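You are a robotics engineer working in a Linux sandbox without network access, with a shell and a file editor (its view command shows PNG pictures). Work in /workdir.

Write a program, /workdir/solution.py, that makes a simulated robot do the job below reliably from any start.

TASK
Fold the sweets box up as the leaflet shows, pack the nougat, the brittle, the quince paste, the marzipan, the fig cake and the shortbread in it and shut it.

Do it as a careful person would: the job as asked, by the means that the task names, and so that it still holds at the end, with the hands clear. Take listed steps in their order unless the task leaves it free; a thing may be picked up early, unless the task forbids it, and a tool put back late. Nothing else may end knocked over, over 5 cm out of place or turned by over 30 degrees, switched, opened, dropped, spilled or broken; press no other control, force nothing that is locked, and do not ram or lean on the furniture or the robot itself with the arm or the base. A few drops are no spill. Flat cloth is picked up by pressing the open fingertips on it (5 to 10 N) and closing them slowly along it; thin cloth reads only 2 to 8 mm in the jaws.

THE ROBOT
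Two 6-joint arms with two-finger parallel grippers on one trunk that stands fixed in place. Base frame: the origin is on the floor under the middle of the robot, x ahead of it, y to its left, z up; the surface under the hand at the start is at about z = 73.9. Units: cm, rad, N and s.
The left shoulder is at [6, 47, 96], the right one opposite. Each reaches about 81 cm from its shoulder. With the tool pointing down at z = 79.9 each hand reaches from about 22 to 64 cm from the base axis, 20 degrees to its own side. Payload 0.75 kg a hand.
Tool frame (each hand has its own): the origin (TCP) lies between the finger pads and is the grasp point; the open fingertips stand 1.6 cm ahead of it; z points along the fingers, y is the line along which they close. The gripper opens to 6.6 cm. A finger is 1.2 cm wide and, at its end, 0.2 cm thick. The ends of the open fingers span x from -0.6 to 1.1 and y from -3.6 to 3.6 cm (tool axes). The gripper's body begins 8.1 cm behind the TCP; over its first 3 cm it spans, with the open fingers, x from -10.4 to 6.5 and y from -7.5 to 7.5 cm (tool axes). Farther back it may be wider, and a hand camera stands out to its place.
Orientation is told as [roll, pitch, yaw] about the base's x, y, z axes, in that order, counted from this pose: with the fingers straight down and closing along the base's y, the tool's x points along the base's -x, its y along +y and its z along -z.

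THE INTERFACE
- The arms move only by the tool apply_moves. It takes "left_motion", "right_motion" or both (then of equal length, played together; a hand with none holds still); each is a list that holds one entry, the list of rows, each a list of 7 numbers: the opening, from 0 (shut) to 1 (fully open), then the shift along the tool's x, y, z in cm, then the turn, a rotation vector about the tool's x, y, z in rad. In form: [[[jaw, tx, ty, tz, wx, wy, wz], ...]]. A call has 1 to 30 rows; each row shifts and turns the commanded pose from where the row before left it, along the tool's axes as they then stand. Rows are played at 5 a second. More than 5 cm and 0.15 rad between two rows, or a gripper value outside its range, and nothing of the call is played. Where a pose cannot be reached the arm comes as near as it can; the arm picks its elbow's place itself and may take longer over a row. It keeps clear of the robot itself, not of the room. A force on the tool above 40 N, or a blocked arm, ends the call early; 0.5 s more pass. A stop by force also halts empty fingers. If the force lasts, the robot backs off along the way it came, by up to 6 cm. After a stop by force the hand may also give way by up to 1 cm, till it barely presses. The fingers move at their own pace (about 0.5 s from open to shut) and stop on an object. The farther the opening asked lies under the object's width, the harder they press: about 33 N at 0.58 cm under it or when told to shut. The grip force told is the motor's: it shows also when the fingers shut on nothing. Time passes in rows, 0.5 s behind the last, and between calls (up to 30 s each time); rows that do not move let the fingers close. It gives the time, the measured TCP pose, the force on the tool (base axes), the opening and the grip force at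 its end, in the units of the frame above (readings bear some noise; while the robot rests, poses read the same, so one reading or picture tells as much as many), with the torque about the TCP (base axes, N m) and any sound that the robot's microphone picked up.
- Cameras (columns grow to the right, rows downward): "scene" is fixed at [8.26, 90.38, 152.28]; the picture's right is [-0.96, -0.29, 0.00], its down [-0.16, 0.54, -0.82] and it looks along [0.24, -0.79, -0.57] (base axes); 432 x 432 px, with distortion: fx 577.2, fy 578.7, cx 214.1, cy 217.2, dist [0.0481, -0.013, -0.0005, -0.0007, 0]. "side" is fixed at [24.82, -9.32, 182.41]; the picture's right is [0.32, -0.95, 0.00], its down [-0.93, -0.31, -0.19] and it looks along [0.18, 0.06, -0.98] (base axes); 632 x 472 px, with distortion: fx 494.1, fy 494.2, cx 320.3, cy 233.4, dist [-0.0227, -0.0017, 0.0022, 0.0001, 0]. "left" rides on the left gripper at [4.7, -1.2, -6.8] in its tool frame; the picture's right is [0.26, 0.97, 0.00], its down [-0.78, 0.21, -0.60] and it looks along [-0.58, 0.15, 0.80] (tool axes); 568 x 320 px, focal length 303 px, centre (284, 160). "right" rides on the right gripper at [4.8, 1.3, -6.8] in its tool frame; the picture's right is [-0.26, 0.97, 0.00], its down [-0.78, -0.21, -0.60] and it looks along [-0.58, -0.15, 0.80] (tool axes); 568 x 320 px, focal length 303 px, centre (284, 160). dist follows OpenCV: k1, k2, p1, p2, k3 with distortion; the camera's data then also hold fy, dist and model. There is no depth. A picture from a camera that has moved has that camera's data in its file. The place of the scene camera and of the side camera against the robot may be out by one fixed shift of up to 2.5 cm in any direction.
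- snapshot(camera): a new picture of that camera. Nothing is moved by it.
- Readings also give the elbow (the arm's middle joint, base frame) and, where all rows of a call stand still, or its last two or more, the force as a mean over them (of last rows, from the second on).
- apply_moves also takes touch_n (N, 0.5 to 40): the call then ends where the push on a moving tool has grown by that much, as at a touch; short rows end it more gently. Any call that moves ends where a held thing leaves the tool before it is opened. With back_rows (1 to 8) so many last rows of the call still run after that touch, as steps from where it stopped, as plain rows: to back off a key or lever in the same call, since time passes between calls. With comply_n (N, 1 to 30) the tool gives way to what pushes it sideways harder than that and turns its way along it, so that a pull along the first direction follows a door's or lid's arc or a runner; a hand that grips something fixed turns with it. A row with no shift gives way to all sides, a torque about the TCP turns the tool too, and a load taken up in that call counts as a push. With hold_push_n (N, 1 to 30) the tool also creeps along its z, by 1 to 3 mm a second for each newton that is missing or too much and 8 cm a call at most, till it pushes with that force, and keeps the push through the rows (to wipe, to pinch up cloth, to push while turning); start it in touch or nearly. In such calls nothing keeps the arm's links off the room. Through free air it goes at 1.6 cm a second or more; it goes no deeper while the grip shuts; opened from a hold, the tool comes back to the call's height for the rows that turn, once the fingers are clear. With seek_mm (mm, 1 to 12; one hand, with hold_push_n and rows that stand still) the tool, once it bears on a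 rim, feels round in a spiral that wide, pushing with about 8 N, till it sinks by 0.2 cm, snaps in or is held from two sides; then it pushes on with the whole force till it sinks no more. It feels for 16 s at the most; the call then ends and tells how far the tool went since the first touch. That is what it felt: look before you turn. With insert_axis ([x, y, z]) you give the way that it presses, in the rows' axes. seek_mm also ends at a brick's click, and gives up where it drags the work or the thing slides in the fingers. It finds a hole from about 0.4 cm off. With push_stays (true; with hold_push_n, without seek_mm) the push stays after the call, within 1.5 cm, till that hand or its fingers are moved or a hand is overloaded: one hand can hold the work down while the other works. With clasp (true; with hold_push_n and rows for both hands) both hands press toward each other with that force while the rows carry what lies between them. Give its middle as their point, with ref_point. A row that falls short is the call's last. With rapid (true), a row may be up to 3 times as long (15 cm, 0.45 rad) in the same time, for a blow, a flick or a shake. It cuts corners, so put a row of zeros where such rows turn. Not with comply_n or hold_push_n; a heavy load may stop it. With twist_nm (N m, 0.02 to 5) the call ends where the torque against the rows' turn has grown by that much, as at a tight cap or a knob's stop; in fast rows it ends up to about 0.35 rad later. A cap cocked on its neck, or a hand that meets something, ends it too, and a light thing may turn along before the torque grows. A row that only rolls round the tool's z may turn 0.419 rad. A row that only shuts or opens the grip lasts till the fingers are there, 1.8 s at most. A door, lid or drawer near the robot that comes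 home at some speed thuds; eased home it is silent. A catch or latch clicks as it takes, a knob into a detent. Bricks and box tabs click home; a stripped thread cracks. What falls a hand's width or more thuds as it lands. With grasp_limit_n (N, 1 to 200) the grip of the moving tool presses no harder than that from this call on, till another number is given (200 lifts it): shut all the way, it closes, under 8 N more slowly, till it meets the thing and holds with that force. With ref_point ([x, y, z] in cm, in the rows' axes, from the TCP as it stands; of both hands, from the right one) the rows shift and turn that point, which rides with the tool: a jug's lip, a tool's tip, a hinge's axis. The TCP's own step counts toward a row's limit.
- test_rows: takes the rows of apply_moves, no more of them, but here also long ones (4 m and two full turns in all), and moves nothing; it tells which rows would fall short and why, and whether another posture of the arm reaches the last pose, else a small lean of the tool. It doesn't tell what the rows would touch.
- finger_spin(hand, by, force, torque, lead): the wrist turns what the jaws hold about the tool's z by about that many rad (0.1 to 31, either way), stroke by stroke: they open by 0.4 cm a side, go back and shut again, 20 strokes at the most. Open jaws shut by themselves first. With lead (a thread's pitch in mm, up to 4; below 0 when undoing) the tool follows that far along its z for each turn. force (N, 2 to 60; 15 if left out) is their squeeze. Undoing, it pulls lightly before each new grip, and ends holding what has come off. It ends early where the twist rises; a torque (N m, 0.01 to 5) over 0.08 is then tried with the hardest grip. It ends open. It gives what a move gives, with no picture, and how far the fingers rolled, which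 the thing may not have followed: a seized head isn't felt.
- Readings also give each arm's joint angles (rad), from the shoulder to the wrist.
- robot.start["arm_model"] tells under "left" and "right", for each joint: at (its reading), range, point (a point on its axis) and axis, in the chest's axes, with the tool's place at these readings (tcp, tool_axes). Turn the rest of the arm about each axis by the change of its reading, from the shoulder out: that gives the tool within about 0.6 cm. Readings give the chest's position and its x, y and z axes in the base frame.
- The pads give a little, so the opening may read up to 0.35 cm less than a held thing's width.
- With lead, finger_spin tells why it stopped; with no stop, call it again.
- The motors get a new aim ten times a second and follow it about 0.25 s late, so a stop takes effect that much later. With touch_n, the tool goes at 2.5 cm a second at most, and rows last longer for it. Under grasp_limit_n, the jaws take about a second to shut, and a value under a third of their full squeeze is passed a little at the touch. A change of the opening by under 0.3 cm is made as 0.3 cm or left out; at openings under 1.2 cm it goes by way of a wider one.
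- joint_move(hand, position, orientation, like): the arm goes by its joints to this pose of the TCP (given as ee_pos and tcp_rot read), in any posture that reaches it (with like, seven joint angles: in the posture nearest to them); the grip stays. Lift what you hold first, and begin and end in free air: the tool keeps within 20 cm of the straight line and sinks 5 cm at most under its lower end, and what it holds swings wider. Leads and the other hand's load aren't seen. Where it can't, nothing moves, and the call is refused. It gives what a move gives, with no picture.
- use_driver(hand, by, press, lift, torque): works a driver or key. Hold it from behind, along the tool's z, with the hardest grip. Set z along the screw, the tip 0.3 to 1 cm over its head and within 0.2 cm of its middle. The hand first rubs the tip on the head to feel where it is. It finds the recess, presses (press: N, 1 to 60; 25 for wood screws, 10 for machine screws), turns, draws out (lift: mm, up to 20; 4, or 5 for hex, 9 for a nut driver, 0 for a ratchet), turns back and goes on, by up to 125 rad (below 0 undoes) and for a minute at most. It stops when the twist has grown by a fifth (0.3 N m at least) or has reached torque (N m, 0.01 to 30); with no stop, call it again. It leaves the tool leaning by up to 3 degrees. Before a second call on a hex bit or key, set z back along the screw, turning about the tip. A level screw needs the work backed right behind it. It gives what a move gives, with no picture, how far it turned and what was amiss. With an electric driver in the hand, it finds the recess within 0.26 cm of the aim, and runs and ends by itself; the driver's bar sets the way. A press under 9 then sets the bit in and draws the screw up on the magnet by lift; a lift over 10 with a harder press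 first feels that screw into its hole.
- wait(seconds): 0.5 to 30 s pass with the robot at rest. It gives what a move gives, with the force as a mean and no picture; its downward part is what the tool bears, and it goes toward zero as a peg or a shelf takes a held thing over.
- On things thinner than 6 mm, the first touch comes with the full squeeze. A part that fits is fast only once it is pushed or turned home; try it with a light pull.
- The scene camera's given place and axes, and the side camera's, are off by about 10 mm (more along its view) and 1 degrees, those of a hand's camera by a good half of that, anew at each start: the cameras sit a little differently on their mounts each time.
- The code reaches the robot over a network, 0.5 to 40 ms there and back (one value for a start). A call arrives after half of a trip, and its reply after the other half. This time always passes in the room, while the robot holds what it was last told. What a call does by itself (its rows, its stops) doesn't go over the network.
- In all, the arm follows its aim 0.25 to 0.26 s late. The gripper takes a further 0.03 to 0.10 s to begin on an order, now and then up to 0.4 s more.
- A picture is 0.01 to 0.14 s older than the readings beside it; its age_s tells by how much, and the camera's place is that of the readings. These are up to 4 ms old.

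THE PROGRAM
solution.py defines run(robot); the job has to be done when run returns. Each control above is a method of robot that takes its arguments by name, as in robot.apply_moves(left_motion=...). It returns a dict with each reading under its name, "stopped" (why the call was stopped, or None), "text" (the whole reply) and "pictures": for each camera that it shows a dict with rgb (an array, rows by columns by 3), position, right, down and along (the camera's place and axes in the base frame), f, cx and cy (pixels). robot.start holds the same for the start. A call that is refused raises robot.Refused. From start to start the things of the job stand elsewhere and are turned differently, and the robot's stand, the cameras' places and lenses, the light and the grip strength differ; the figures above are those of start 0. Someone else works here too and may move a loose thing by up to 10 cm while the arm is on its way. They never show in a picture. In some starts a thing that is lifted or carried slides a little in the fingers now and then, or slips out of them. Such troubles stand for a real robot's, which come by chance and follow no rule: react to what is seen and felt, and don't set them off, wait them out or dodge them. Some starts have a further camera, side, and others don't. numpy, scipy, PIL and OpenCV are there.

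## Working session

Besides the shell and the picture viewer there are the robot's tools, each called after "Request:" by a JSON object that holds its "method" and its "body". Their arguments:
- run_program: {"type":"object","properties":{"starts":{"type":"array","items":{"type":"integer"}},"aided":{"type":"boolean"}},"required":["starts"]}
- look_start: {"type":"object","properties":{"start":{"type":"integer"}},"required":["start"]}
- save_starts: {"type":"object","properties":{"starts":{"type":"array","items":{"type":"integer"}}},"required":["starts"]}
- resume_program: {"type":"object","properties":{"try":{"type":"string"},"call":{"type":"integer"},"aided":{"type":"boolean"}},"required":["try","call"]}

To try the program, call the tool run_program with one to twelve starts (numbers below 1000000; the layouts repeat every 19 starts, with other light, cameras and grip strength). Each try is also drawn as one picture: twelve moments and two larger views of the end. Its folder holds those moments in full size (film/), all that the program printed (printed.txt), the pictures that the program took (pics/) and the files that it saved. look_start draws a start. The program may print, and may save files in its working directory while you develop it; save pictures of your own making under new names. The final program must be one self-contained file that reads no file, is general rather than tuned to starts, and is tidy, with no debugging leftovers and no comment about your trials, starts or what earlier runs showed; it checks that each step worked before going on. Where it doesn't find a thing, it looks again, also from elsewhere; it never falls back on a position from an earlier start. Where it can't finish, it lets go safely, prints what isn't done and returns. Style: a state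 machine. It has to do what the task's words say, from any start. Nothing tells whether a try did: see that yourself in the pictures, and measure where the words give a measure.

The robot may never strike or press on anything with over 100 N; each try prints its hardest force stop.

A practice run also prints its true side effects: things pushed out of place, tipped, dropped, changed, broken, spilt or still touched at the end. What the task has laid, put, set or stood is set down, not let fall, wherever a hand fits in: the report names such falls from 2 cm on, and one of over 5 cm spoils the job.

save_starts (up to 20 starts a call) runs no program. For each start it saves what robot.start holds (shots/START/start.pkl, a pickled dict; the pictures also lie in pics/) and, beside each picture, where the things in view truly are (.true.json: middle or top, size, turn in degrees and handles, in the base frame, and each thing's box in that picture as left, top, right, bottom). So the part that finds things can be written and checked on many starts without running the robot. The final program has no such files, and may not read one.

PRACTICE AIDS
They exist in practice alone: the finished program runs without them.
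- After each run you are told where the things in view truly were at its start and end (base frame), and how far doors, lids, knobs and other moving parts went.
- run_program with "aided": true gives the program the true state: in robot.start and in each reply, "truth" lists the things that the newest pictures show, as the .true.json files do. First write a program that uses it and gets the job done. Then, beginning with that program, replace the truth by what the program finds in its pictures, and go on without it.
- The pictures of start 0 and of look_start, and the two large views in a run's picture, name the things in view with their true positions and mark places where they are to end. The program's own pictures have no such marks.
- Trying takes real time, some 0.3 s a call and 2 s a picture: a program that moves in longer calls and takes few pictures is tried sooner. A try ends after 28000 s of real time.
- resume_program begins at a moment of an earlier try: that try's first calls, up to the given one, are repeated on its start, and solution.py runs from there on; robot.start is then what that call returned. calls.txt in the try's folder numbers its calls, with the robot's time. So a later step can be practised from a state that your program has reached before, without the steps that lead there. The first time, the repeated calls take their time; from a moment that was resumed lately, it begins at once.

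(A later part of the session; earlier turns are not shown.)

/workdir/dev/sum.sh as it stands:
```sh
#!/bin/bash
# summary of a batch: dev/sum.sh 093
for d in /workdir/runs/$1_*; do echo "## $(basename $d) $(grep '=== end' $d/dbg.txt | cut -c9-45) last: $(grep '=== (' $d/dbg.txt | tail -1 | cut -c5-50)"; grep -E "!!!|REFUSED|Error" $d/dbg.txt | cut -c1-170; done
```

```bash
cd /workdir; dev/sum.sh 099; sed -n "/=== ('roll_in',)/,/=== ('raise_lid'/p" runs/099_start3/dbg.txt | cut -c1-200 | head -120
```

```text
## 099_start12 call 375 sim 577 real 1450 at 17:37:2 last: ('roll_in',) call 368 sim 569 real 1437 at 17:
- joint_move REFUSED it found no way there; nothing moved
!!! roll_in: apply_moves ended early: stopped in row 1 (right hand): the force on the tool passed its limit at 40 N (the readings are from after the stop); the commanded 
- joint_move REFUSED it found no way there; nothing moved
- joint_move REFUSED it found no way there; nothing moved
- joint_move REFUSED it found no way there; nothing moved
- joint_move REFUSED it found no way there; nothing moved
- joint_move REFUSED it found no way there; nothing moved
!!! roll_in: apply_moves ended early: stopped in row 1 (right hand): the force on the tool passed its limit at 40 N (the readings are from after the stop); the commanded 
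- joint_move REFUSED it found no way there; nothing moved
- joint_move REFUSED it found no way there; nothing moved
!!! roll_in: joint_move ended early: stopped (right hand): the arm was blocked (hand on the other arm); the commanded pose is now the measured one
- joint_move REFUSED it found no way there; nothing moved
- joint_move REFUSED it found no way there; nothing moved
- joint_move REFUSED it found no way there; nothing moved
!!! roll_in: joint_move ended early: stopped (right hand): the arm was blocked (hand on the other arm); the commanded pose is now the measured one
- joint_move REFUSED it found no way there; nothing moved
- joint_move REFUSED it found no way there; nothing moved
!!! Not done: roll_in, click, bring lid, raise_lid flat, lift_wing near wing, lift_wing far wing, press flap, press far wing, press near wing, raise_lid folded, pack noug
## 099_start3 call 528 sim 819 real 1960 at 17:45:5 last: ('press', 'far wing') call 528 sim 819 real 19
!!! roll_in: apply_moves ended early: stopped in row 1 (right hand): the force on the tool passed its limit at 45 N (the readings are from after the stop) (hand on the ot
- joint_move REFUSED it found no way there; nothing moved
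- joint_move REFUSED it found no way there; nothing moved
- joint_move REFUSED it found no way there; nothing moved
- joint_move REFUSED it found no way there; nothing moved
!!! roll_in: apply_moves ended early: stopped in row 1 (right hand): the force on the tool passed its limit at 44 N (the readings are from after the stop) (hand on the ot
- joint_move REFUSED it found no way there; nothing moved
- joint_move REFUSED it found no way there; nothing moved
- joint_move REFUSED it found no way there; nothing moved
- joint_move REFUSED it found no way there; nothing moved
- joint_move REFUSED it found no way there; nothing moved
- joint_move REFUSED it found no way there; nothing moved
- joint_move REFUSED it found no way there; nothing moved
- joint_move REFUSED it found no way there; nothing moved
- joint_move REFUSED it found no way there; nothing moved
- joint_move REFUSED it found no way there; nothing moved
- joint_move REFUSED it found no way there; nothing moved
- joint_move REFUSED it found no way there; nothing moved
- joint_move REFUSED it found no way there; nothing moved
!!! roll_in: the box does not look as it should
- joint_move REFUSED it found no way there; nothing moved
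- joint_move REFUSED it found no way there; nothing moved
- joint_move REFUSED it found no way there; nothing moved
- joint_move REFUSED it found no way there; nothing moved
- joint_move REFUSED it found no way there; nothing moved
- joint_move REFUSED it found no way there; nothing moved
!!! press far wing: the right hand does not hold the card
## 099_start5 call 283 sim 402 real 901 at 17:28:13 last: ('turn_ear', 'far', 'front') call 268 sim 386 
!!! bring near side: the box does not stay where it is put
!!! turn_ear far front: apply_moves ended early: out of reach
!!! turn_ear far front: apply_moves ended early: out of reach
!!! turn_ear far front: apply_moves ended early: out of reach
!!! turn_ear far front: apply_moves ended early: out of reach
!!! Not done: turn_ear far front, bring curling, tip, curl, crease, bring front, roll_in, click, bring lid, raise_lid flat, lift_wing near wing, lift_wing far wing, press
## 099_start9 call 513 sim 799 real 1965 at 17:45:5 last: ('press', 'near wing') call 513 sim 799 real 1
!!! roll_in: the front has sprung open
- joint_move REFUSED it found no way there; nothing moved
- joint_move REFUSED it found no way there; nothing moved
!!! press near wing: joint_move was refused: it found no way there; nothing moved
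!!! press near wing: apply_moves ended early: out of reach
!!! press near wing: apply_moves ended early: out of reach
=== ('roll_in',) call 281 sim 432 real 1060 at 17:30:53 pics 40
282 433s hover.rise r[-10.9  12.7  26.1]e[-0.1 -0.1 -0.1] F[2 5 0] j0.0 
283 435s jump.swing r[-1.8 -2.3 18.5] F[4 3 0] j0.0 
284 437s hold_floor.hover r[-1.7 -2.4  4.9]e[0.3 0.1 0.3] F[1 0 2] j0.0 
285 437s hover.trim r[-1.7 -2.5  4.6]e[ 0.3 -0.   0. ] F[2 0 2] j0.0 
286 438s hover.trim r[-2.  -2.6  4.5]e[-0.  -0.1 -0.1] F[1 0 0] j0.0 
287 439s roll_in.hold_floor r[-2.1 -2.6  0.7]e[-0.1 -0.1  0.1] F[-3 -3 16] j0.0 
288 440s roll_in.hold_floor r[-2.1 -2.6  0.7]e[-0.1 -0.1  0.1] F[-3 -2 17] j0.0 
289 441s jump.swing l[-3.3 13.9 12.3] F[-3  3  1] j6.6 
290 443s roll_in.hover l[-3. 14.  4.]e[-0.   0.1  0.1] F[-2  3  2] j6.6 
291 443s hover.trim l[-2.9 13.8  4. ]e[ 0.1 -0.1  0.2] F[ 0 -1  2] j6.6 
292 444s hover.trim l[-3.  14.   3.8]e[ 0.  0. -0.] F[-1  1  1] j6.6 
293 449s _run_code.roll_in l[-3.4  8.8  5.3]e[-0.4 -0.   0.3] F[-2  5  9] j3.69 
294 450s _run_code.roll_in l[-3.3  8.9  5.3]e[-0.3  0.1  0. ] F[-3  4 12] j3.72 
295 452s _run_code.roll_in l[-3.3  8.9  5.2]e[-0.3  0.1  0. ] F[-2  2 14] j3.75 
296 453s _run_code.roll_in l[-3.3  8.8  5.1]e[-0.3  0.1  0. ] F[-2  1 16] j3.72 
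297 454s _run_code.roll_in l[-3.3  9.3  4. ]e[-0.3  0.5 -0.9] F[-3  3 11] j3.72 
298 456s _run_code.roll_in l[-3.3  9.1  3.4]e[-0.3  0.1 -0.3] F[ 0 -2 18] j3.07 
299 457s _run_code.roll_in l[-3.4  9.1  3. ]e[-0.4 -0.2 -0.1] F[  4 -12  16] j2.67 
300 458s _run_code.roll_in l[-3.4  9.2  2.3]e[-0.4 -0.1 -0.4] F[  2 -11  14] j2.7 
301 459s _run_code.roll_in l[-3.7  9.6  0.7]e[-0.7  0.3 -1.4] F[ 1 -9  5] j2.7 
302 460s _run_code.roll_in l[-3.9  9.8  0.2]e[-0.9  0.5 -0.9] F[-1  0 19] j2.57 
303 465s _run_code.roll_in l[-3.7 10.   2. ]e[-0.7  0.2 -1. ] F[ 2 -4 -3] j0.78 
304 466s _run_code.roll_in r[ 2.9 -2.4  8.3]e[-0.1  0.1 -0.3] F[-1  1 -3] j0.0 
305 470s _run_code.roll_in r[ 5.5 11.4  7. ]e[-0.5  0.1 -0.2] F[-3 -4  3] j0.0 
306 470s roll_in.trim r[ 5.9 11.4  7. ]e[-0.1  0.1 -0.2] F[-4 -3  1] j0.0 
307 471s roll_in.trim r[ 6.1 11.3  7. ]e[ 0.1  0.  -0.1] F[ 3  4 -3] j0.0 
308 473s roll_in.press r[ 6.2 10.9  5.5]e[ 0.2 -0.4  0.2] F[ 2  3 18] j0.0 
309 474s _run_code.roll_in r[ 6.2 10.7  5.4]e[ 0.2 -0.6  0.1] F[ 2  5 30] j0.0 
310 475s _run_code.roll_in r[ 6.2 10.7  5.4]e[ 0.2 -0.6  0.1] F[ 3  6 35] j0.0 
311 476s _run_code.roll_in l[-3.4  9.6  2.4]e[-0.4 -0.1 -0.6] F[ 4 -7  2] j1.43 stopped in row 1 (right hand): the force on the tool passed its limit at 45 N (the readings are from after the stop) (ha
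!!! roll_in: apply_moves ended early: stopped in row 1 (right hand): the force on the tool passed its limit at 45 N (the readings are from after the stop) (hand on the other arm); the commanded pose i
312 478s let_go.release r[6.9 7.5 8.4]e[0.6 0.  0.4] F[ 4  4 -3] j1.49 
313 480s let_go.rise r[ 6.2  7.4 24.2]e[-0.  -0.   0.2] F[ 0  0 -3] j1.49 
314 480s let_go.swing r[ 6.2  7.3 24.1] F[-2 -2  0] j1.49 
315 483s let_go.release l[-3.2  9.4  7.1]e[ 0.1 -0.3  0.8] F[ 5 -7 -2] j2.73 
316 485s let_go.rise l[-3.6  9.7 19.6]e[-0.2  0.1 -0.4] F[ 1 -1 -2] j2.7 
317 485s let_go.swing l[-3.6  9.6 19.7] F[ 1 -3 -1] j2.7 
=== ('roll_in',) call 317 sim 485 real 1195 at 17:33:09 pics 40
318 486s picture.rise r[ 6.4  7.4 24.6]e[ 0.1 -0.   0.6] F[-1  0  1] j6.6 
- joint_move REFUSED it found no way there; nothing moved
- joint_move REFUSED it found no way there; nothing moved
- joint_move REFUSED it found no way there; nothing moved
- joint_move REFUSED it found no way there; nothing moved
319 489s jump.swing r[-17.    4.5  30.5] F[-1 -5 -2] j6.6 
   fit 320 q0.59 n139 d4.4 x=33.9 y=-10.0 y=4.5 fw=16.7 iw=74.2 | TRUE [34.1, -7.6] 4.0 t0 fw=51 wt=34 iw=74 ns=80 nfe=82 nbe=91 fs=80 ffe=82
   fit 320 q0.95 n227 d2.7 x=33.6 y=-7.6 y=4.2 fw=53.0 iw=106.7 | TRUE [34.1, -7.6] 4.0 t0 fw=51 wt=34 iw=74 ns=80 nfe=82 nbe=91 fs=80 ffe=82
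321 490s hover.rise r[-16.8  -0.3  30.5]e[ 0.1 -0.4  0.9] F[ 0 -4 -2] j4.0 
322 496s jump.swing r[11.2 -1.1 12. ] F[-1 -2  1] j4.0 
323 497s pinch.hover r[11.3 -1.2  7.3]e[ 0.1 -0.2  0.2] F[2 1 1] j4.0 
324 497s hover.trim r[11.2 -1.2  7.1]e[-0.  -0.2 -0. ] F[-2 -2  1] j4.0 
325 498s hover.trim r[11.1 -1.   6.9]e[-0.2 -0.  -0.2] F[-8 -8  0] j4.0 
326 501s take_side.pinch r[10.4 -0.9  1.9]e[-0.   0.1 -0.2] F[ 0 -1  5] j0.19 
327 502s bring.take_side r[10.  -7.4  2.2]e[-0.   0.1 -0.3] F[ 7  5 -3] j0.19 
328 503s take_side.trim r[10.1 -7.4  2.2]e[-0.   0.  -0.3] F[ 3  3 -5] j0.19 
329 505s bring.release r[10.5 -1.1  9.3]e[ 0.1 -0.1 -0.3] F[ 0  0 -3] j3.97 
330 507s picture.rise r[10.6 -0.9 22.8]e[ 0.1  0.1 -0.2] F[ 0  0 -2] j6.57 
331 510s jump.swing r[ -8.  -19.5  26.8] F[3 3 1] j6.57 
   fit 332 q0.89 n180 d0.2 x=34.2 y=-13.2 y=-0.3 | TRUE [34.5, -13.4] 0.0 t0 fw=50 wt=34 iw=74 l=-1 ns=80 nfe=82 ffe=82
333 511s hover.rise r[ -8.  -19.7  26.8]e[ 0.2 -0.   0.7] F[3 3 2] j0.0 
334 513s jump.swing r[-1.9 -2.3 18.3] F[-2 -2  0] j0.0 
335 515s hold_floor.hover r[-1.8 -2.2  5.1]e[0.2 0.3 0.6] F[0 0 2] j0.0 
336 516s hover.trim r[-1.8 -2.3  4.6]e[0.2 0.2 0. ] F[2 0 1] j0.0 
337 517s hover.trim r[-2.  -2.4  4.5]e[ 0.   0.1 -0. ] F[ 3  3 -3] j0.0 
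338 518s roll_in.hold_floor r[-2.  -2.5  0.7]e[-0.  -0.   0.1] F[-3 -5 20] j0.0 
339 519s roll_in.hold_floor r[-2.  -2.5  0.7]e[ 0.  -0.   0.1] F[-3 -5 21] j0.0 
340 520s hover.rise l[-3.7  9.  19.7]e[-0.1  0.  -0.3] F[-2  7 -2] j6.6 
341 522s jump.swing l[-3.1 13.9 11.9] F[ 4 -4 -2] j6.6 
342 524s roll_in.hover l[-2.9 13.9  3.8]e[ 0.1 -0.  -0.1] F[-2  3  2] j6.6 
343 524s hover.trim l[-3.  13.9  3.9]e[ 0.  -0.1 -0. ] F[ 3 -3 -3] j6.6 
344 530s _run_code.roll_in l[-3.5  9.1  4.9]e[-0.5  0.3 -0.1] F[-2  4  6] j3.72 
345 531s _run_code.roll_in l[-3.4  9.1  4.8]e[-0.4  0.3 -0. ] F[-3  3 11] j3.78 
346 532s _run_code.roll_in l[-3.4  9.3  3.9]e[-0.4  0.5 -0.9] F[-2 -1  6] j3.81 
347 533s _run_code.roll_in l[-3.5 10.2  1.9]e[-0.5  1.2 -1.9] F[-3  5  2] j3.35 
348 535s _run_code.roll_in l[-3.7 10.3  0.2]e[-0.7  1.  -1.3] F[-3  3  8] j2.57 
349 536s _run_code.roll_in l[-3.7 10.3  0.2]e[-0.7  1.  -0.9] F[-5  7 20] j2.48 
350 541s _run_code.roll_in l[-3.8  9.7  2.4]e[-0.8 -0.  -0.6] F[  5 -10   0] j0.78 
351 542s _run_code.roll_in r[ 2.7 -2.6  8.2]e[-0.3 -0.1 -0.4] F[-1  0 -4] j0.0 
352 546s _run_code.roll_in r[ 5.8 11.1  6.9]e[-0.2 -0.2 -0.3] F[-3 -3  2] j0.0 
353 546s roll_in.trim r[ 6.1 11.2  6.9]e[ 0.1 -0.1 -0.2] F[-4 -3  3] j0.0 
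354 547s roll_in.trim r[ 6.1 11.1  6.9]e[ 0.1 -0.2 -0.3] F[ 1 -1 -3] j0.0 
355 549s roll_in.press r[ 6.3 11.2  5.4]e[ 0.3 -0.1  0.1] F[ 2  2 18] j0.0 
356 550s _run_code.roll_in r[ 6.3 11.1  5.4]e[ 0.3 -0.2  0. ] F[ 2  3 29] j0.0 
357 551s _run_code.roll_in r[ 6.3 10.9  5.3]e[ 0.3 -0.4 -0. ] F[ 3  3 34] j0.0 
358 552s _run_code.roll_in l[-3.2  9.9  2.7]e[-0.2  0.1 -0.3] F[-4  6  0] j1.33 stopped in row 1 (right hand): the force on the tool passed its limit at 44 N (the readings are from after the stop) (ha
!!! roll_in: apply_moves ended early: stopped in row 1 (right hand): the force on the tool passed its limit at 44 N (the readings are from after the stop) (hand on the other arm); the commanded pose i
359 554s let_go.release r[ 6.5 11.2  6.2]e[ 0.1  3.5 -1.8] F[1 0 0] j1.49 stopped in row 2 (left hand): the held thing left the tool; the commanded pose is now the measured one stopped in row 2 (left 
360 555s let_go.release r[6.6 8.2 8.8]e[0.3 0.5 0.8] F[ 4  3 -4] j1.49 
361 557s let_go.rise r[ 6.7  7.8 24.9]e[0.3 0.1 0.9] F[ 0  1 -2] j1.49 
362 558s let_go.swing r[ 6.5  7.9 24.9] F[1 1 3] j1.49 
363 559s let_go.release l[-3.2  9.9  7.2]e[-0.2  0.   0.4] F[ 1 -2 -3] j2.88 
364 562s let_go.rise l[-4.3 10.6 16.9]e[-1.2  0.7 -3.1] F[-11  19 -32] j2.85 
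365 562s let_go.swing l[-4.2 10.3 16.6] F[  3  -5 -20] j2.85 
=== ('roll_in',) call 365 sim 562 real 1352 at 17:35:45 pics 42
366 563s picture.rise r[ 8.5  7.  27. ]e[ 2.1 -0.7  3. ] F[ 4 -4 15] j6.6 
- joint_move REFUSED it found no way there; nothing moved
- joint_move REFUSED it found no way there; nothing moved
- joint_move REFUSED it found no way there; nothing moved
- joint_move REFUSED it found no way there; nothing moved
- joint_move REFUSED it found no way there; nothing moved
- joint_move REFUSED it found no way there; nothing moved
- joint_move REFUSED it found no way there; nothing moved
- joint_move REFUSED it found no way there; nothing moved
- joint_move REFUSED it found no way there; nothing moved
- joint_move REFUSED it found no way there; nothing moved
- joint_move REFUSED it found no way there; nothing moved
- joint_move REFUSED it found no way there; nothing moved
- joint_move REFUSED it found no way there; nothing moved
!!! roll_in: the box does not look as it should
367 565s let_go.release r[ 8.5  7.  27.1]e[ 2.1 -0.7  3.1] F[ 4 -3 16] j6.6 
368 565s let_go.swing r[ 8.5  7.  27.1] F[ 4 -4 16] j6.6 
369 567s let_go.release l[-3.9 10.4 16.7]e[-0.8  0.5 -3.3] F[ -1   2 -17] j4.34 
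370 568s let_go.swing l[-3.9 10.4 16.8] F[ -2   1 -17] j4.34 
=== ('roll_in',) call 370 sim 568 real 1361 at 17:35:54 pics 42
- joint_move REFUSED it found no way there; nothing moved
- joint_move REFUSED it found no way there; nothing moved
- joint_move REFUSED it found no way there; nothing moved
- joint_move REFUSED it found no way there; nothing moved
- joint_move REFUSED it found no way there; nothing moved
- joint_move REFUSED it found no way there; nothing moved
```

```bash
cd /workdir; awk "/=== \('roll_in',\) call 370/,0" runs/099_start3/dbg.txt | grep -v REFUSED | grep -v "hover.trim" | cut -c1-220
```

```text
=== ('roll_in',) call 370 sim 568 real 1361 at 17:35:54 pics 42
371 570s jump.swing r[-22.1   6.   39.2] F[-1 -7 -5] j6.57 
   fit 372 q0.61 n156 d10.3 x=34.8 y=-10.4 y=3.2 fw=2.6 iw=89.1 | TRUE [35.0, -8.3] 2.0 t0 fw=51 wt=35 iw=74 ns=80 nfe=82 nbe=91 fs=80 ffe=82
   fit 372 q0.95 n251 d3.6 x=34.5 y=-8.3 y=2.8 fw=53.4 iw=109.2 | TRUE [35.0, -8.3] 2.0 t0 fw=51 wt=35 iw=74 ns=80 nfe=82 nbe=91 fs=80 ffe=82
373 572s hover.rise r[-22.3   2.4  39.2]e[-0.1 -0.2  1. ] F[-1 -8 -5] j3.97 
374 574s jump.swing r[11.3 -0.7 12. ] F[-4 -3  0] j3.97 
375 574s pinch.hover r[11.3 -0.7  7.1]e[0.  0.3 0. ] F[2 1 1] j3.97 
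378 578s take_side.pinch r[10.5 -0.8  2.1]e[0.1 0.2 0. ] F[2 0 7] j0.19 
379 580s bring.take_side r[ 9.3 -6.5  2.3]e[-0.1 -0.  -0.3] F[ 7  6 -3] j0.19 
380 581s take_side.trim r[ 9.3 -6.5  2.5]e[-0.1 -0.1 -0. ] F[ 6  6 -3] j0.19 
381 583s bring.release r[10.2 -1.1  9.3]e[-0.2 -0.1 -0.3] F[ 0  0 -2] j3.97 
382 584s picture.rise r[10.2 -1.  22.7]e[-0.2 -0.  -0.3] F[-1  0 -2] j6.57 
383 587s jump.swing r[ -8.4 -19.7  26.4] F[3 3 2] j6.57 
   fit 384 q0.89 n182 d0.2 x=34.0 y=-13.4 y=-0.6 | TRUE [34.4, -13.5] -1.0 t0 fw=51 wt=35 iw=74 l=-1 ns=80 nfe=82 ffe=82
385 588s hover.rise r[ -8.2 -19.8  26.3]e[-0.2 -0.3  0.2] F[3 1 0] j0.0 
386 591s jump.swing r[-2.2 -2.9 18.1] F[-4 -3  1] j0.0 
387 593s hold_floor.hover r[-1.9 -2.9  4.7]e[ 0.1 -0.4  0.2] F[1 1 2] j0.0 
390 596s roll_in.hold_floor r[-1.8 -2.4  0.7]e[0.2 0.1 0.1] F[ 1  0 11] j0.0 
391 597s roll_in.hold_floor r[-1.9 -2.4  0.7]e[0.1 0.1 0.1] F[ 0  1 16] j0.0 
392 598s hover.rise l[-3.2 10.2 19.4]e[-0.2  0.1 -0.6] F[  5 -10   2] j6.6 
393 600s jump.swing l[-3.3 14.  11.9] F[ 4 -4 -1] j6.6 
394 601s roll_in.hover l[-3.2 14.1  3.8]e[-0.2  0.2 -0.1] F[-2  3  1] j6.6 
396 607s _run_code.roll_in l[-3.2  9.   4.9]e[-0.2  0.1 -0.1] F[-1  5  6] j3.69 
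397 608s _run_code.roll_in l[-3.2  9.   4.8]e[-0.2  0.2 -0. ] F[-2  2 11] j3.72 
398 609s _run_code.roll_in l[-3.2  9.2  4.1]e[-0.2  0.4 -0.6] F[-2  0  7] j3.78 
399 611s _run_code.roll_in l[-3.3  9.7  2.6]e[-0.3  0.8 -1.3] F[-3  3  5] j3.25 
400 612s _run_code.roll_in l[-3.6  9.7  1.2]e[-0.6  0.4 -1.1] F[-2  3  5] j2.67 
401 613s _run_code.roll_in l[-3.6 10.   0.2]e[-0.6  0.7 -0.9] F[-1  2 19] j2.54 
402 618s _run_code.roll_in l[-3.5  9.7  2.5]e[-0.5 -0.1 -0.5] F[-1 -1 -4] j0.78 
403 620s _run_code.roll_in r[ 3.1 -2.2  8.9]e[0.1 0.3 0.3] F[-1 -1 -4] j0.0 
404 623s _run_code.roll_in r[ 5.9 11.4  7.6]e[-0.1  0.1  0.4] F[-3 -5  4] j0.0 
405 624s roll_in.trim r[ 6.1 11.4  7.5]e[0.1 0.1 0.3] F[1 0 4] j0.0 
406 624s roll_in.trim r[ 6.  11.3  7.2]e[0. 0. 0.] F[2 0 3] j0.0 
407 626s roll_in.press r[ 6.2 11.1  5.5]e[ 0.2 -0.1  0.2] F[ 3  2 20] j0.0 
408 627s _run_code.roll_in r[ 6.1 11.   5.4]e[ 0.1 -0.3  0.1] F[ 5  5 30] j0.0 
409 628s _run_code.roll_in r[ 6.1 10.9  5.3]e[ 0.1 -0.4 -0. ] F[ 1  2 38] j0.0 
410 630s _run_code.roll_in l[-3.   9.8  2.6]e[-0.   0.  -0.4] F[ 0 -3 -5] j1.36 
411 632s _run_code.roll_in l[-3.   9.7  2.7]e[-0.  -0.  -0.3] F[ 1 -3 -1] j0.9 
412 634s _run_code.roll_in r[ 6.   3.6 19.2]e[ 0.1  0.3 -0.1] F[ 5  3 -3] j0.0 
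413 636s roll_in.release l[-2.9  9.8  9.1]e[ 0.1  0.1 -0.9] F[ 0 -1 -4] j4.03 
414 638s _run_code.roll_in l[-3.  25.7 13.9]e[ 0.2 -0.  -0.1] F[ 4 -6  0] j4.03 
415 638s picture.rise r[ 5.8  3.5 22.7]e[-0.1  0.2 -0.3] F[ 0  1 -3] j6.6 
416 640s jump.swing r[-11.2  12.4  25.7] F[-3 -7 -2] j6.6 
   fit 417 q0.93 n251 d1.3 x=35.1 y=-13.3 y=-0.3 fw=88.9 | TRUE [35.4, -13.3] 0.0 t0 fw=90 wt=73 iw=106 ns=88 nfe=90 nbe=91 fs=88 ffe=90
=== ('click',) call 417 sim 640 real 1532 at 17:38:45 pics 45
418 642s hover.rise l[-4.  25.7 13.9]e[ 0.1  0.  -0.1] F[ 2 -2 -1] j0.0 
419 644s jump.swing l[-0.9  8.5  9.2] F[ 0 -2  2] j0.0 
420 644s hover.hover l[-0.9  8.6  7.6]e[ 0.1 -0.1  0.2] F[-1  3  2] j0.0 
422 647s click.press l[-1.   8.7  5.1]e[-0.1  0.  -0.3] F[ 1  0 15] j0.0 
423 648s _run_code.click l[-1.1  8.8  5.1]e[-0.1  0.1 -0.3] F[ 3 -5 21] j0.0  heard: click, click
424 650s _run_code.click l[-1.1  8.8  5.1]e[-0.1  0.2 -0.3] F[ 4 -5 26] j0.0 
425 651s _run_code.click l[-1.  9.  5.]e[-0.1  0.4 -0.4] F[ 2 -3 34] j0.0 
426 652s _run_code.click l[-1.  12.6 10.1]e[-0.1  0.  -0.3] F[ 4 -5 -4] j0.0 
427 654s _run_code.click l[-0.9 24.8 14.5]e[0.1 0.1 0.1] F[ 3 -3 -3] j0.0 
=== ('bring', 'lid') call 427 sim 654 real 1554 at 17:39:08 pics 45
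428 656s jump.swing r[ -8.3 -19.3  26.3] F[3 3 2] j6.6 
   fit 429 q0.83 n183 d0.2 x=35.0 y=-13.2 y=-0.4 | TRUE [35.4, -13.2] 0.0 t0 fw=89 wt=87 iw=92 l=-2 nfe=90 ffe=90
430 657s hover.rise r[ -8.1 -19.5  26.3]e[-0.1  0.2  0.2] F[4 3 1] j4.0 
431 660s jump.swing r[ 9.8 -0.8 11.6] F[-5 -5  0] j4.0 
432 661s pinch.hover r[ 9.9 -0.8  6.9]e[-0.1  0.2 -0.2] F[2 1 2] j4.0 
435 665s take_side.pinch r[10.  -1.1  2.3]e[-0.1 -0.1  0.2] F[-1 -1  5] j0.19 
436 667s bring.take_side r[8.  0.3 2.4]e[-0.2  0.  -0.2] F[ 6  6 -2] j0.19 
437 668s take_side.trim r[8.1 0.2 2.5]e[-0.1 -0.  -0. ] F[ 0  1 -4] j0.19 
438 670s bring.release r[10.5 -1.   9.2]e[ 0.1 -0.  -0.3] F[ 1  0 -3] j3.97 
439 671s picture.rise r[10.6 -1.4 23. ]e[ 0.2 -0.4  0.1] F[ 1  0 -2] j6.57 
440 674s jump.swing r[ -8.3 -19.5  26.6] F[3 2 2] j6.57 
   fit 441 q0.90 n200 d0.2 x=33.0 y=-14.5 y=13.4 | TRUE [33.5, -14.4] 14.0 t0 fw=89 wt=87 iw=92 l=-2 nfe=90 ffe=90
=== ('raise_lid', 'flat') call 441 sim 674 real 1588 at 17:39:42 pics 47
442 677s jump.swing l[-0.1  2.  11.8] F[-2  8  0] j0.0 
443 678s hover.hover l[-0.1  1.8  2.7]e[-0.2 -0.1 -0.2] F[0 0 2] j0.0 
446 682s hold_down.press l[0.  2.  0.2]e[-0.   0.2 -0.2] F[ 2 -4 10] j0.0 
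447 683s jump.swing r[ -4.5 -30.1  26.3] F[-4  0 -2] j6.57 
   fit 448 q0.71 n150 d0.2 x=32.9 y=-14.6 y=14.5 | TRUE [33.4, -14.4] 14.0 t0 fw=89 wt=87 iw=92 ns=89 nfe=90 fs=89 ffe=90 fbe=92
449 684s hover.rise r[ -4.9 -30.   26.3]e[-0.1 -0.   0.2] F[-4  0 -2] j4.99 
450 685s jump.swing r[ -0.1 -38.5  22.2] F[-5  3  1] j4.99 
451 686s pinch.hover r[ -0.  -38.4  13.2]e[ 0.  -0.   0.2] F[2 0 2] j4.99 
453 689s raise_lid.pinch r[  0.2 -34.2  11.3]e[0.2 0.1 0.1] F[ 4 -2  0] j0.19 
454 694s _run_code.raise_lid r[  0.4 -10.3  24.3]e[ 0.4 -0.3  0.6] F[-1 -2  1] j0.19 
455 697s _run_code.raise_lid r[ -0.  -31.9  15.3]e[-0. -0.  0.] F[-5  2  0] j0.19 
456 699s raise_lid.release r[ -0.1 -36.5  19.1]e[-0.1  0.1  0.2] F[-5  2  1] j3.47 
457 700s picture.rise r[ -0.2 -36.6  27.6]e[-0.2  0.   0.2] F[-1  0 -2] j6.57 
458 702s jump.swing r[ -5.  -32.   30.1] F[5 0 3] j6.57 
   fit 459 q0.86 n206 d0.9 x=32.8 y=-14.5 y=13.6 bw=20.4 l=19.5 | TRUE [33.4, -14.3] 14.0 t0 fw=89 wt=87 iw=92 ns=89 nfe=90 fs=89 ffe=90 fbe=92
=== ('lift_wing', 'near wing') call 459 sim 702 real 1662 at 17:40:55 pics 49
460 703s hover.rise r[ -4.5 -32.3  30.1]e[-0.1 -0.   0.5] F[2 0 0] j4.99 
461 704s jump.swing r[-11.4 -30.1  24.8] F[0 0 1] j4.99 
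462 706s pinch.hover r[-11.4 -30.1  15. ]e[0.1 0.  0.3] F[ 1 -2  2] j4.99 
465 710s lift_wing.pinch r[-10.9 -26.   11.2]e[ 0.2 -0.1 -0. ] F[0 0 3] j0.19 
466 716s _run_code.lift_wing r[ -9.2 -25.1  11.7]e[-0.3 -0.1 -0.3] F[-7 -1 -5] j0.31 
467 719s _run_code.lift_wing r[ -9.9 -25.2  12.3]e[ 0.4 -0.1  0.1] F[ 3 -2 -3] j0.22 
468 720s lift_wing.release r[-10.4 -29.4  16.3]e[0. 0. 0.] F[ 0  0 -3] j3.01 
469 722s picture.rise r[-10.4 -29.5  27.4]e[-0.  -0.2 -0. ] F[ 0  0 -2] j6.6 
470 724s jump.swing r[ -5.  -32.1  29.7] F[-1 -1 -2] j6.6 
   fit 471 q0.81 n190 d1.9 x=33.1 y=-14.2 y=14.0 bw=25.4 l=-11.1 nw=57.0 | TRUE [33.7, -14.1] 14.0 t0 fw=89 wt=87 iw=92 ns=89 nfe=90 fs=89 ffe=90 fbe=92
=== ('lift_wing', 'far wing') call 471 sim 724 real 1728 at 17:42:01 pics 50
=== ('raise_lid', 'flat') call 471 sim 724 real 1728 at 17:42:01 pics 50
472 725s hover.rise r[ -5.5 -32.3  29.8]e[-0.   0.   0.3] F[-1 -1 -1] j4.99 
473 727s jump.swing r[ -1.5 -39.6  17.8] F[-4  4  0] j4.99 
474 728s pinch.hover r[ -1.6 -39.5   8.5]e[-0.1  0.1 -0.1] F[-4  2  2] j4.99 
477 732s raise_lid.pinch r[ -0.  -35.6   7.6]e[-0.  -0.1 -0. ] F[ 1 -1  0] j0.19 
478 737s _run_code.raise_lid r[  0.2 -10.2  23.8]e[ 0.3 -0.2  0.1] F[ 1 -3  2] j0.19 
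479 740s _run_code.raise_lid r[ -0.  -31.9  15.3]e[-0.  -0.   0.1] F[-4  1  1] j0.19 
480 742s raise_lid.release r[ -2.  -36.4  18.7]e[ 0.1 -0.   0.1] F[ 0  0 -3] j3.47 
481 743s picture.rise r[ -2.1 -36.4  27.5]e[-0.  -0.1  0. ] F[ 0  0 -3] j6.57 
482 745s jump.swing r[ -5.1 -32.   29.7] F[ 0  0 -3] j6.57 
   fit 483 q0.76 n188 d1.0 x=33.1 y=-14.0 y=13.8 bw=21.1 l=19.2 | TRUE [33.7, -14.1] 14.0 t0 fw=89 wt=87 iw=92 ns=89 nfe=90 fs=89 ffe=90 fbe=92
=== ('lift_wing', 'near wing') call 483 sim 745 real 1781 at 17:42:54 pics 51
=== ('lift_wing', 'far wing') call 483 sim 745 real 1781 at 17:42:54 pics 51
484 746s hover.rise r[ -5.  -32.2  29.9]e[-0.1  0.   0.4] F[ 2 -1 -1] j4.99 
485 750s jump.swing r[ 11.4 -29.9  24.6] F[-8  1 -2] j4.99 
486 751s pinch.hover r[ 11.5 -30.   15. ]e[ 0.1 -0.   0.2] F[ 2 -1  1] j4.99 
489 755s lift_wing.pinch r[ 11.  -25.9  11.2]e[-0.  -0.1 -0. ] F[1 0 0] j0.19 
490 761s _run_code.lift_wing r[  9.1 -25.7  11.6]e[ 0.4 -0.5 -0.5] F[ 7  2 -9] j0.31 
491 764s _run_code.lift_wing r[ 10.  -25.3  12.3]e[-0.1 -0.4  0.1] F[-4  0  0] j0.22 
492 766s lift_wing.release r[ 10.1 -29.4  16.3]e[-0.2 -0.1 -0.1] F[ 1  0 -4] j3.01 
493 767s picture.rise r[ 10.1 -29.3  27.5]e[-0.3 -0.1 -0.1] F[ 0  0 -3] j6.6 
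494 771s jump.swing r[ -5.1 -32.1  29.9] F[4 0 1] j6.6 
   fit 495 q0.77 n197 d2.1 x=32.6 y=-14.6 y=14.6 bw=24.7 l=-5.9 fw=113.9 | TRUE [33.2, -14.3] 14.0 t0 fw=89 wt=87 iw=92 ns=89 nfe=90 fs=89 ffe=90 fbe=92
=== ('press', 'flap') call 495 sim 771 real 1850 at 17:44:03 pics 52
496 772s hover.rise r[ -5.  -31.6  29.9]e[-0.3  0.   0.3] F[4 1 2] j4.99 
497 773s jump.swing r[ -0.2 -39.3  19.9] F[-5  4  0] j4.99 
498 775s pinch.hover r[ -0.2 -39.4  10.7]e[-0.1 -0.1  0. ] F[-4  2  2] j4.99 
501 779s press.pinch r[  0.  -35.3   9.4]e[-0.   0.2  0.1] F[ 1 -1  0] j0.19 
502 783s _run_code.press r[  0. -32.   2.]e[-0.   0.2  0.1] F[ 2 -4 11] j0.19 
503 785s _run_code.press r[ -0.  -31.3   0.9]e[-0.1  0.4 -0.1] F[ 4 -5 23] j0.71 
504 786s _run_code.press r[ -0.  -31.3   0.8]e[-0.1  0.4 -0.1] F[ 7 -6 28] j0.78 
505 791s _run_code.press 
506 794s _run_code.press r[  0.2 -34.1   3.2]e[0.1 0.2 0.3] F[-5 -1  3] j0.19 
507 795s press.release r[ -0.  -33.8   8.9]e[-0.1  0.2 -0. ] F[-1  0 -3] j2.48 
508 796s picture.rise r[ -0.2 -33.6  15.7]e[-0.3  0.4 -0. ] F[ 0  0 -4] j6.54 
509 798s jump.swing r[ -4.  -27.9  22.9] F[4 0 0] j6.54 
   fit 510 q0.73 n161 d12.0 x=32.7 y=-14.6 y=14.7 bw=4.9 l=-2.6 f=84.0 | TRUE [33.2, -14.3] 14.0 t0 fw=89 wt=87 iw=92 ns=89 nfe=90 fs=89 ffe=90 fbe=92
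511 799s jump.swing r[ -8.2 -30.7  22.9] F[4 0 1] j6.54 
   fit 512 q0.72 n207 d5.7 x=32.7 y=-14.4 y=14.7 bw=8.1 l=-6.2 f=83.3 | TRUE [33.2, -14.3] 14.0 t0 fw=89 wt=87 iw=92 ns=89 nfe=90 fs=89 ffe=90 fbe=92
513 800s jump.swing r[  0.  -30.1  22.6] F[-4  0 -2] j6.54 
   fit 514 q0.67 n109 d12.0 x=32.4 y=-14.1 y=14.8 bw=8.3 l=-10.0 f=83.3 | TRUE [33.2, -14.3] 14.0 t0 fw=89 wt=87 iw=92 ns=89 nfe=90 fs=89 ffe=90 fbe=92
515 803s jump.swing r[-14.  -15.6  23. ] F[3 2 1] j6.54 
   fit 516 q0.88 n157 d1.9 x=32.9 y=-14.4 y=14.6 bw=8.3 l=-7.3 f=100.8 | TRUE [33.2, -14.3] 14.0 t0 fw=89 wt=87 iw=92 ns=89 nfe=90 fs=89 ffe=90 fbe=92
=== ('press', 'far wing') call 516 sim 803 real 1927 at 17:45:20 pics 56
517 804s hover.rise r[-14.4 -15.3  23. ]e[-0.4  0.2  0.3] F[2 2 0] j3.94 
518 806s jump.swing r[  6.7 -24.2  12.4] F[-4 -1  0] j3.94 
519 807s pinch.hover r[  6.7 -24.2   7.3]e[-0.3  0.1  0. ] F[0 0 2] j3.94 
522 811s press.pinch r[  8.6 -24.4   3.5]e[ 0.   0.1 -0.1] F[-4  0  1] j0.0 
!!! press far wing: the right hand does not hold the card
523 813s let_go.release r[  7.1 -24.4   7.3]e[0.2 0.  0.1] F[ 4  2 -3] j1.49 
524 814s let_go.rise r[  6.7 -24.5  24.2]e[-0.2 -0.1  0.2] F[ 0  0 -4] j1.49 
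525 815s let_go.swing r[  6.8 -24.6  24.4] F[-1  0  0] j1.49 
526 817s let_go.unhold l[ 3.1 13.3 10.5]e[-0.   0.   0.1] F[ 3 -6 -2] j0.0 
527 819s let_go.rise l[ 3.1 13.6 20.1]e[-0.1  0.3  0.1] F[ 1  0 -3] j0.0 
528 819s let_go.swing l[ 3.2 13.6 20.1] F[0 1 0] j0.0 
=== ('press', 'far wing') call 528 sim 819 real 1960 at 17:45:53 pics 56
=== end call 528 sim 819 real 1960 at 17:45:53
```

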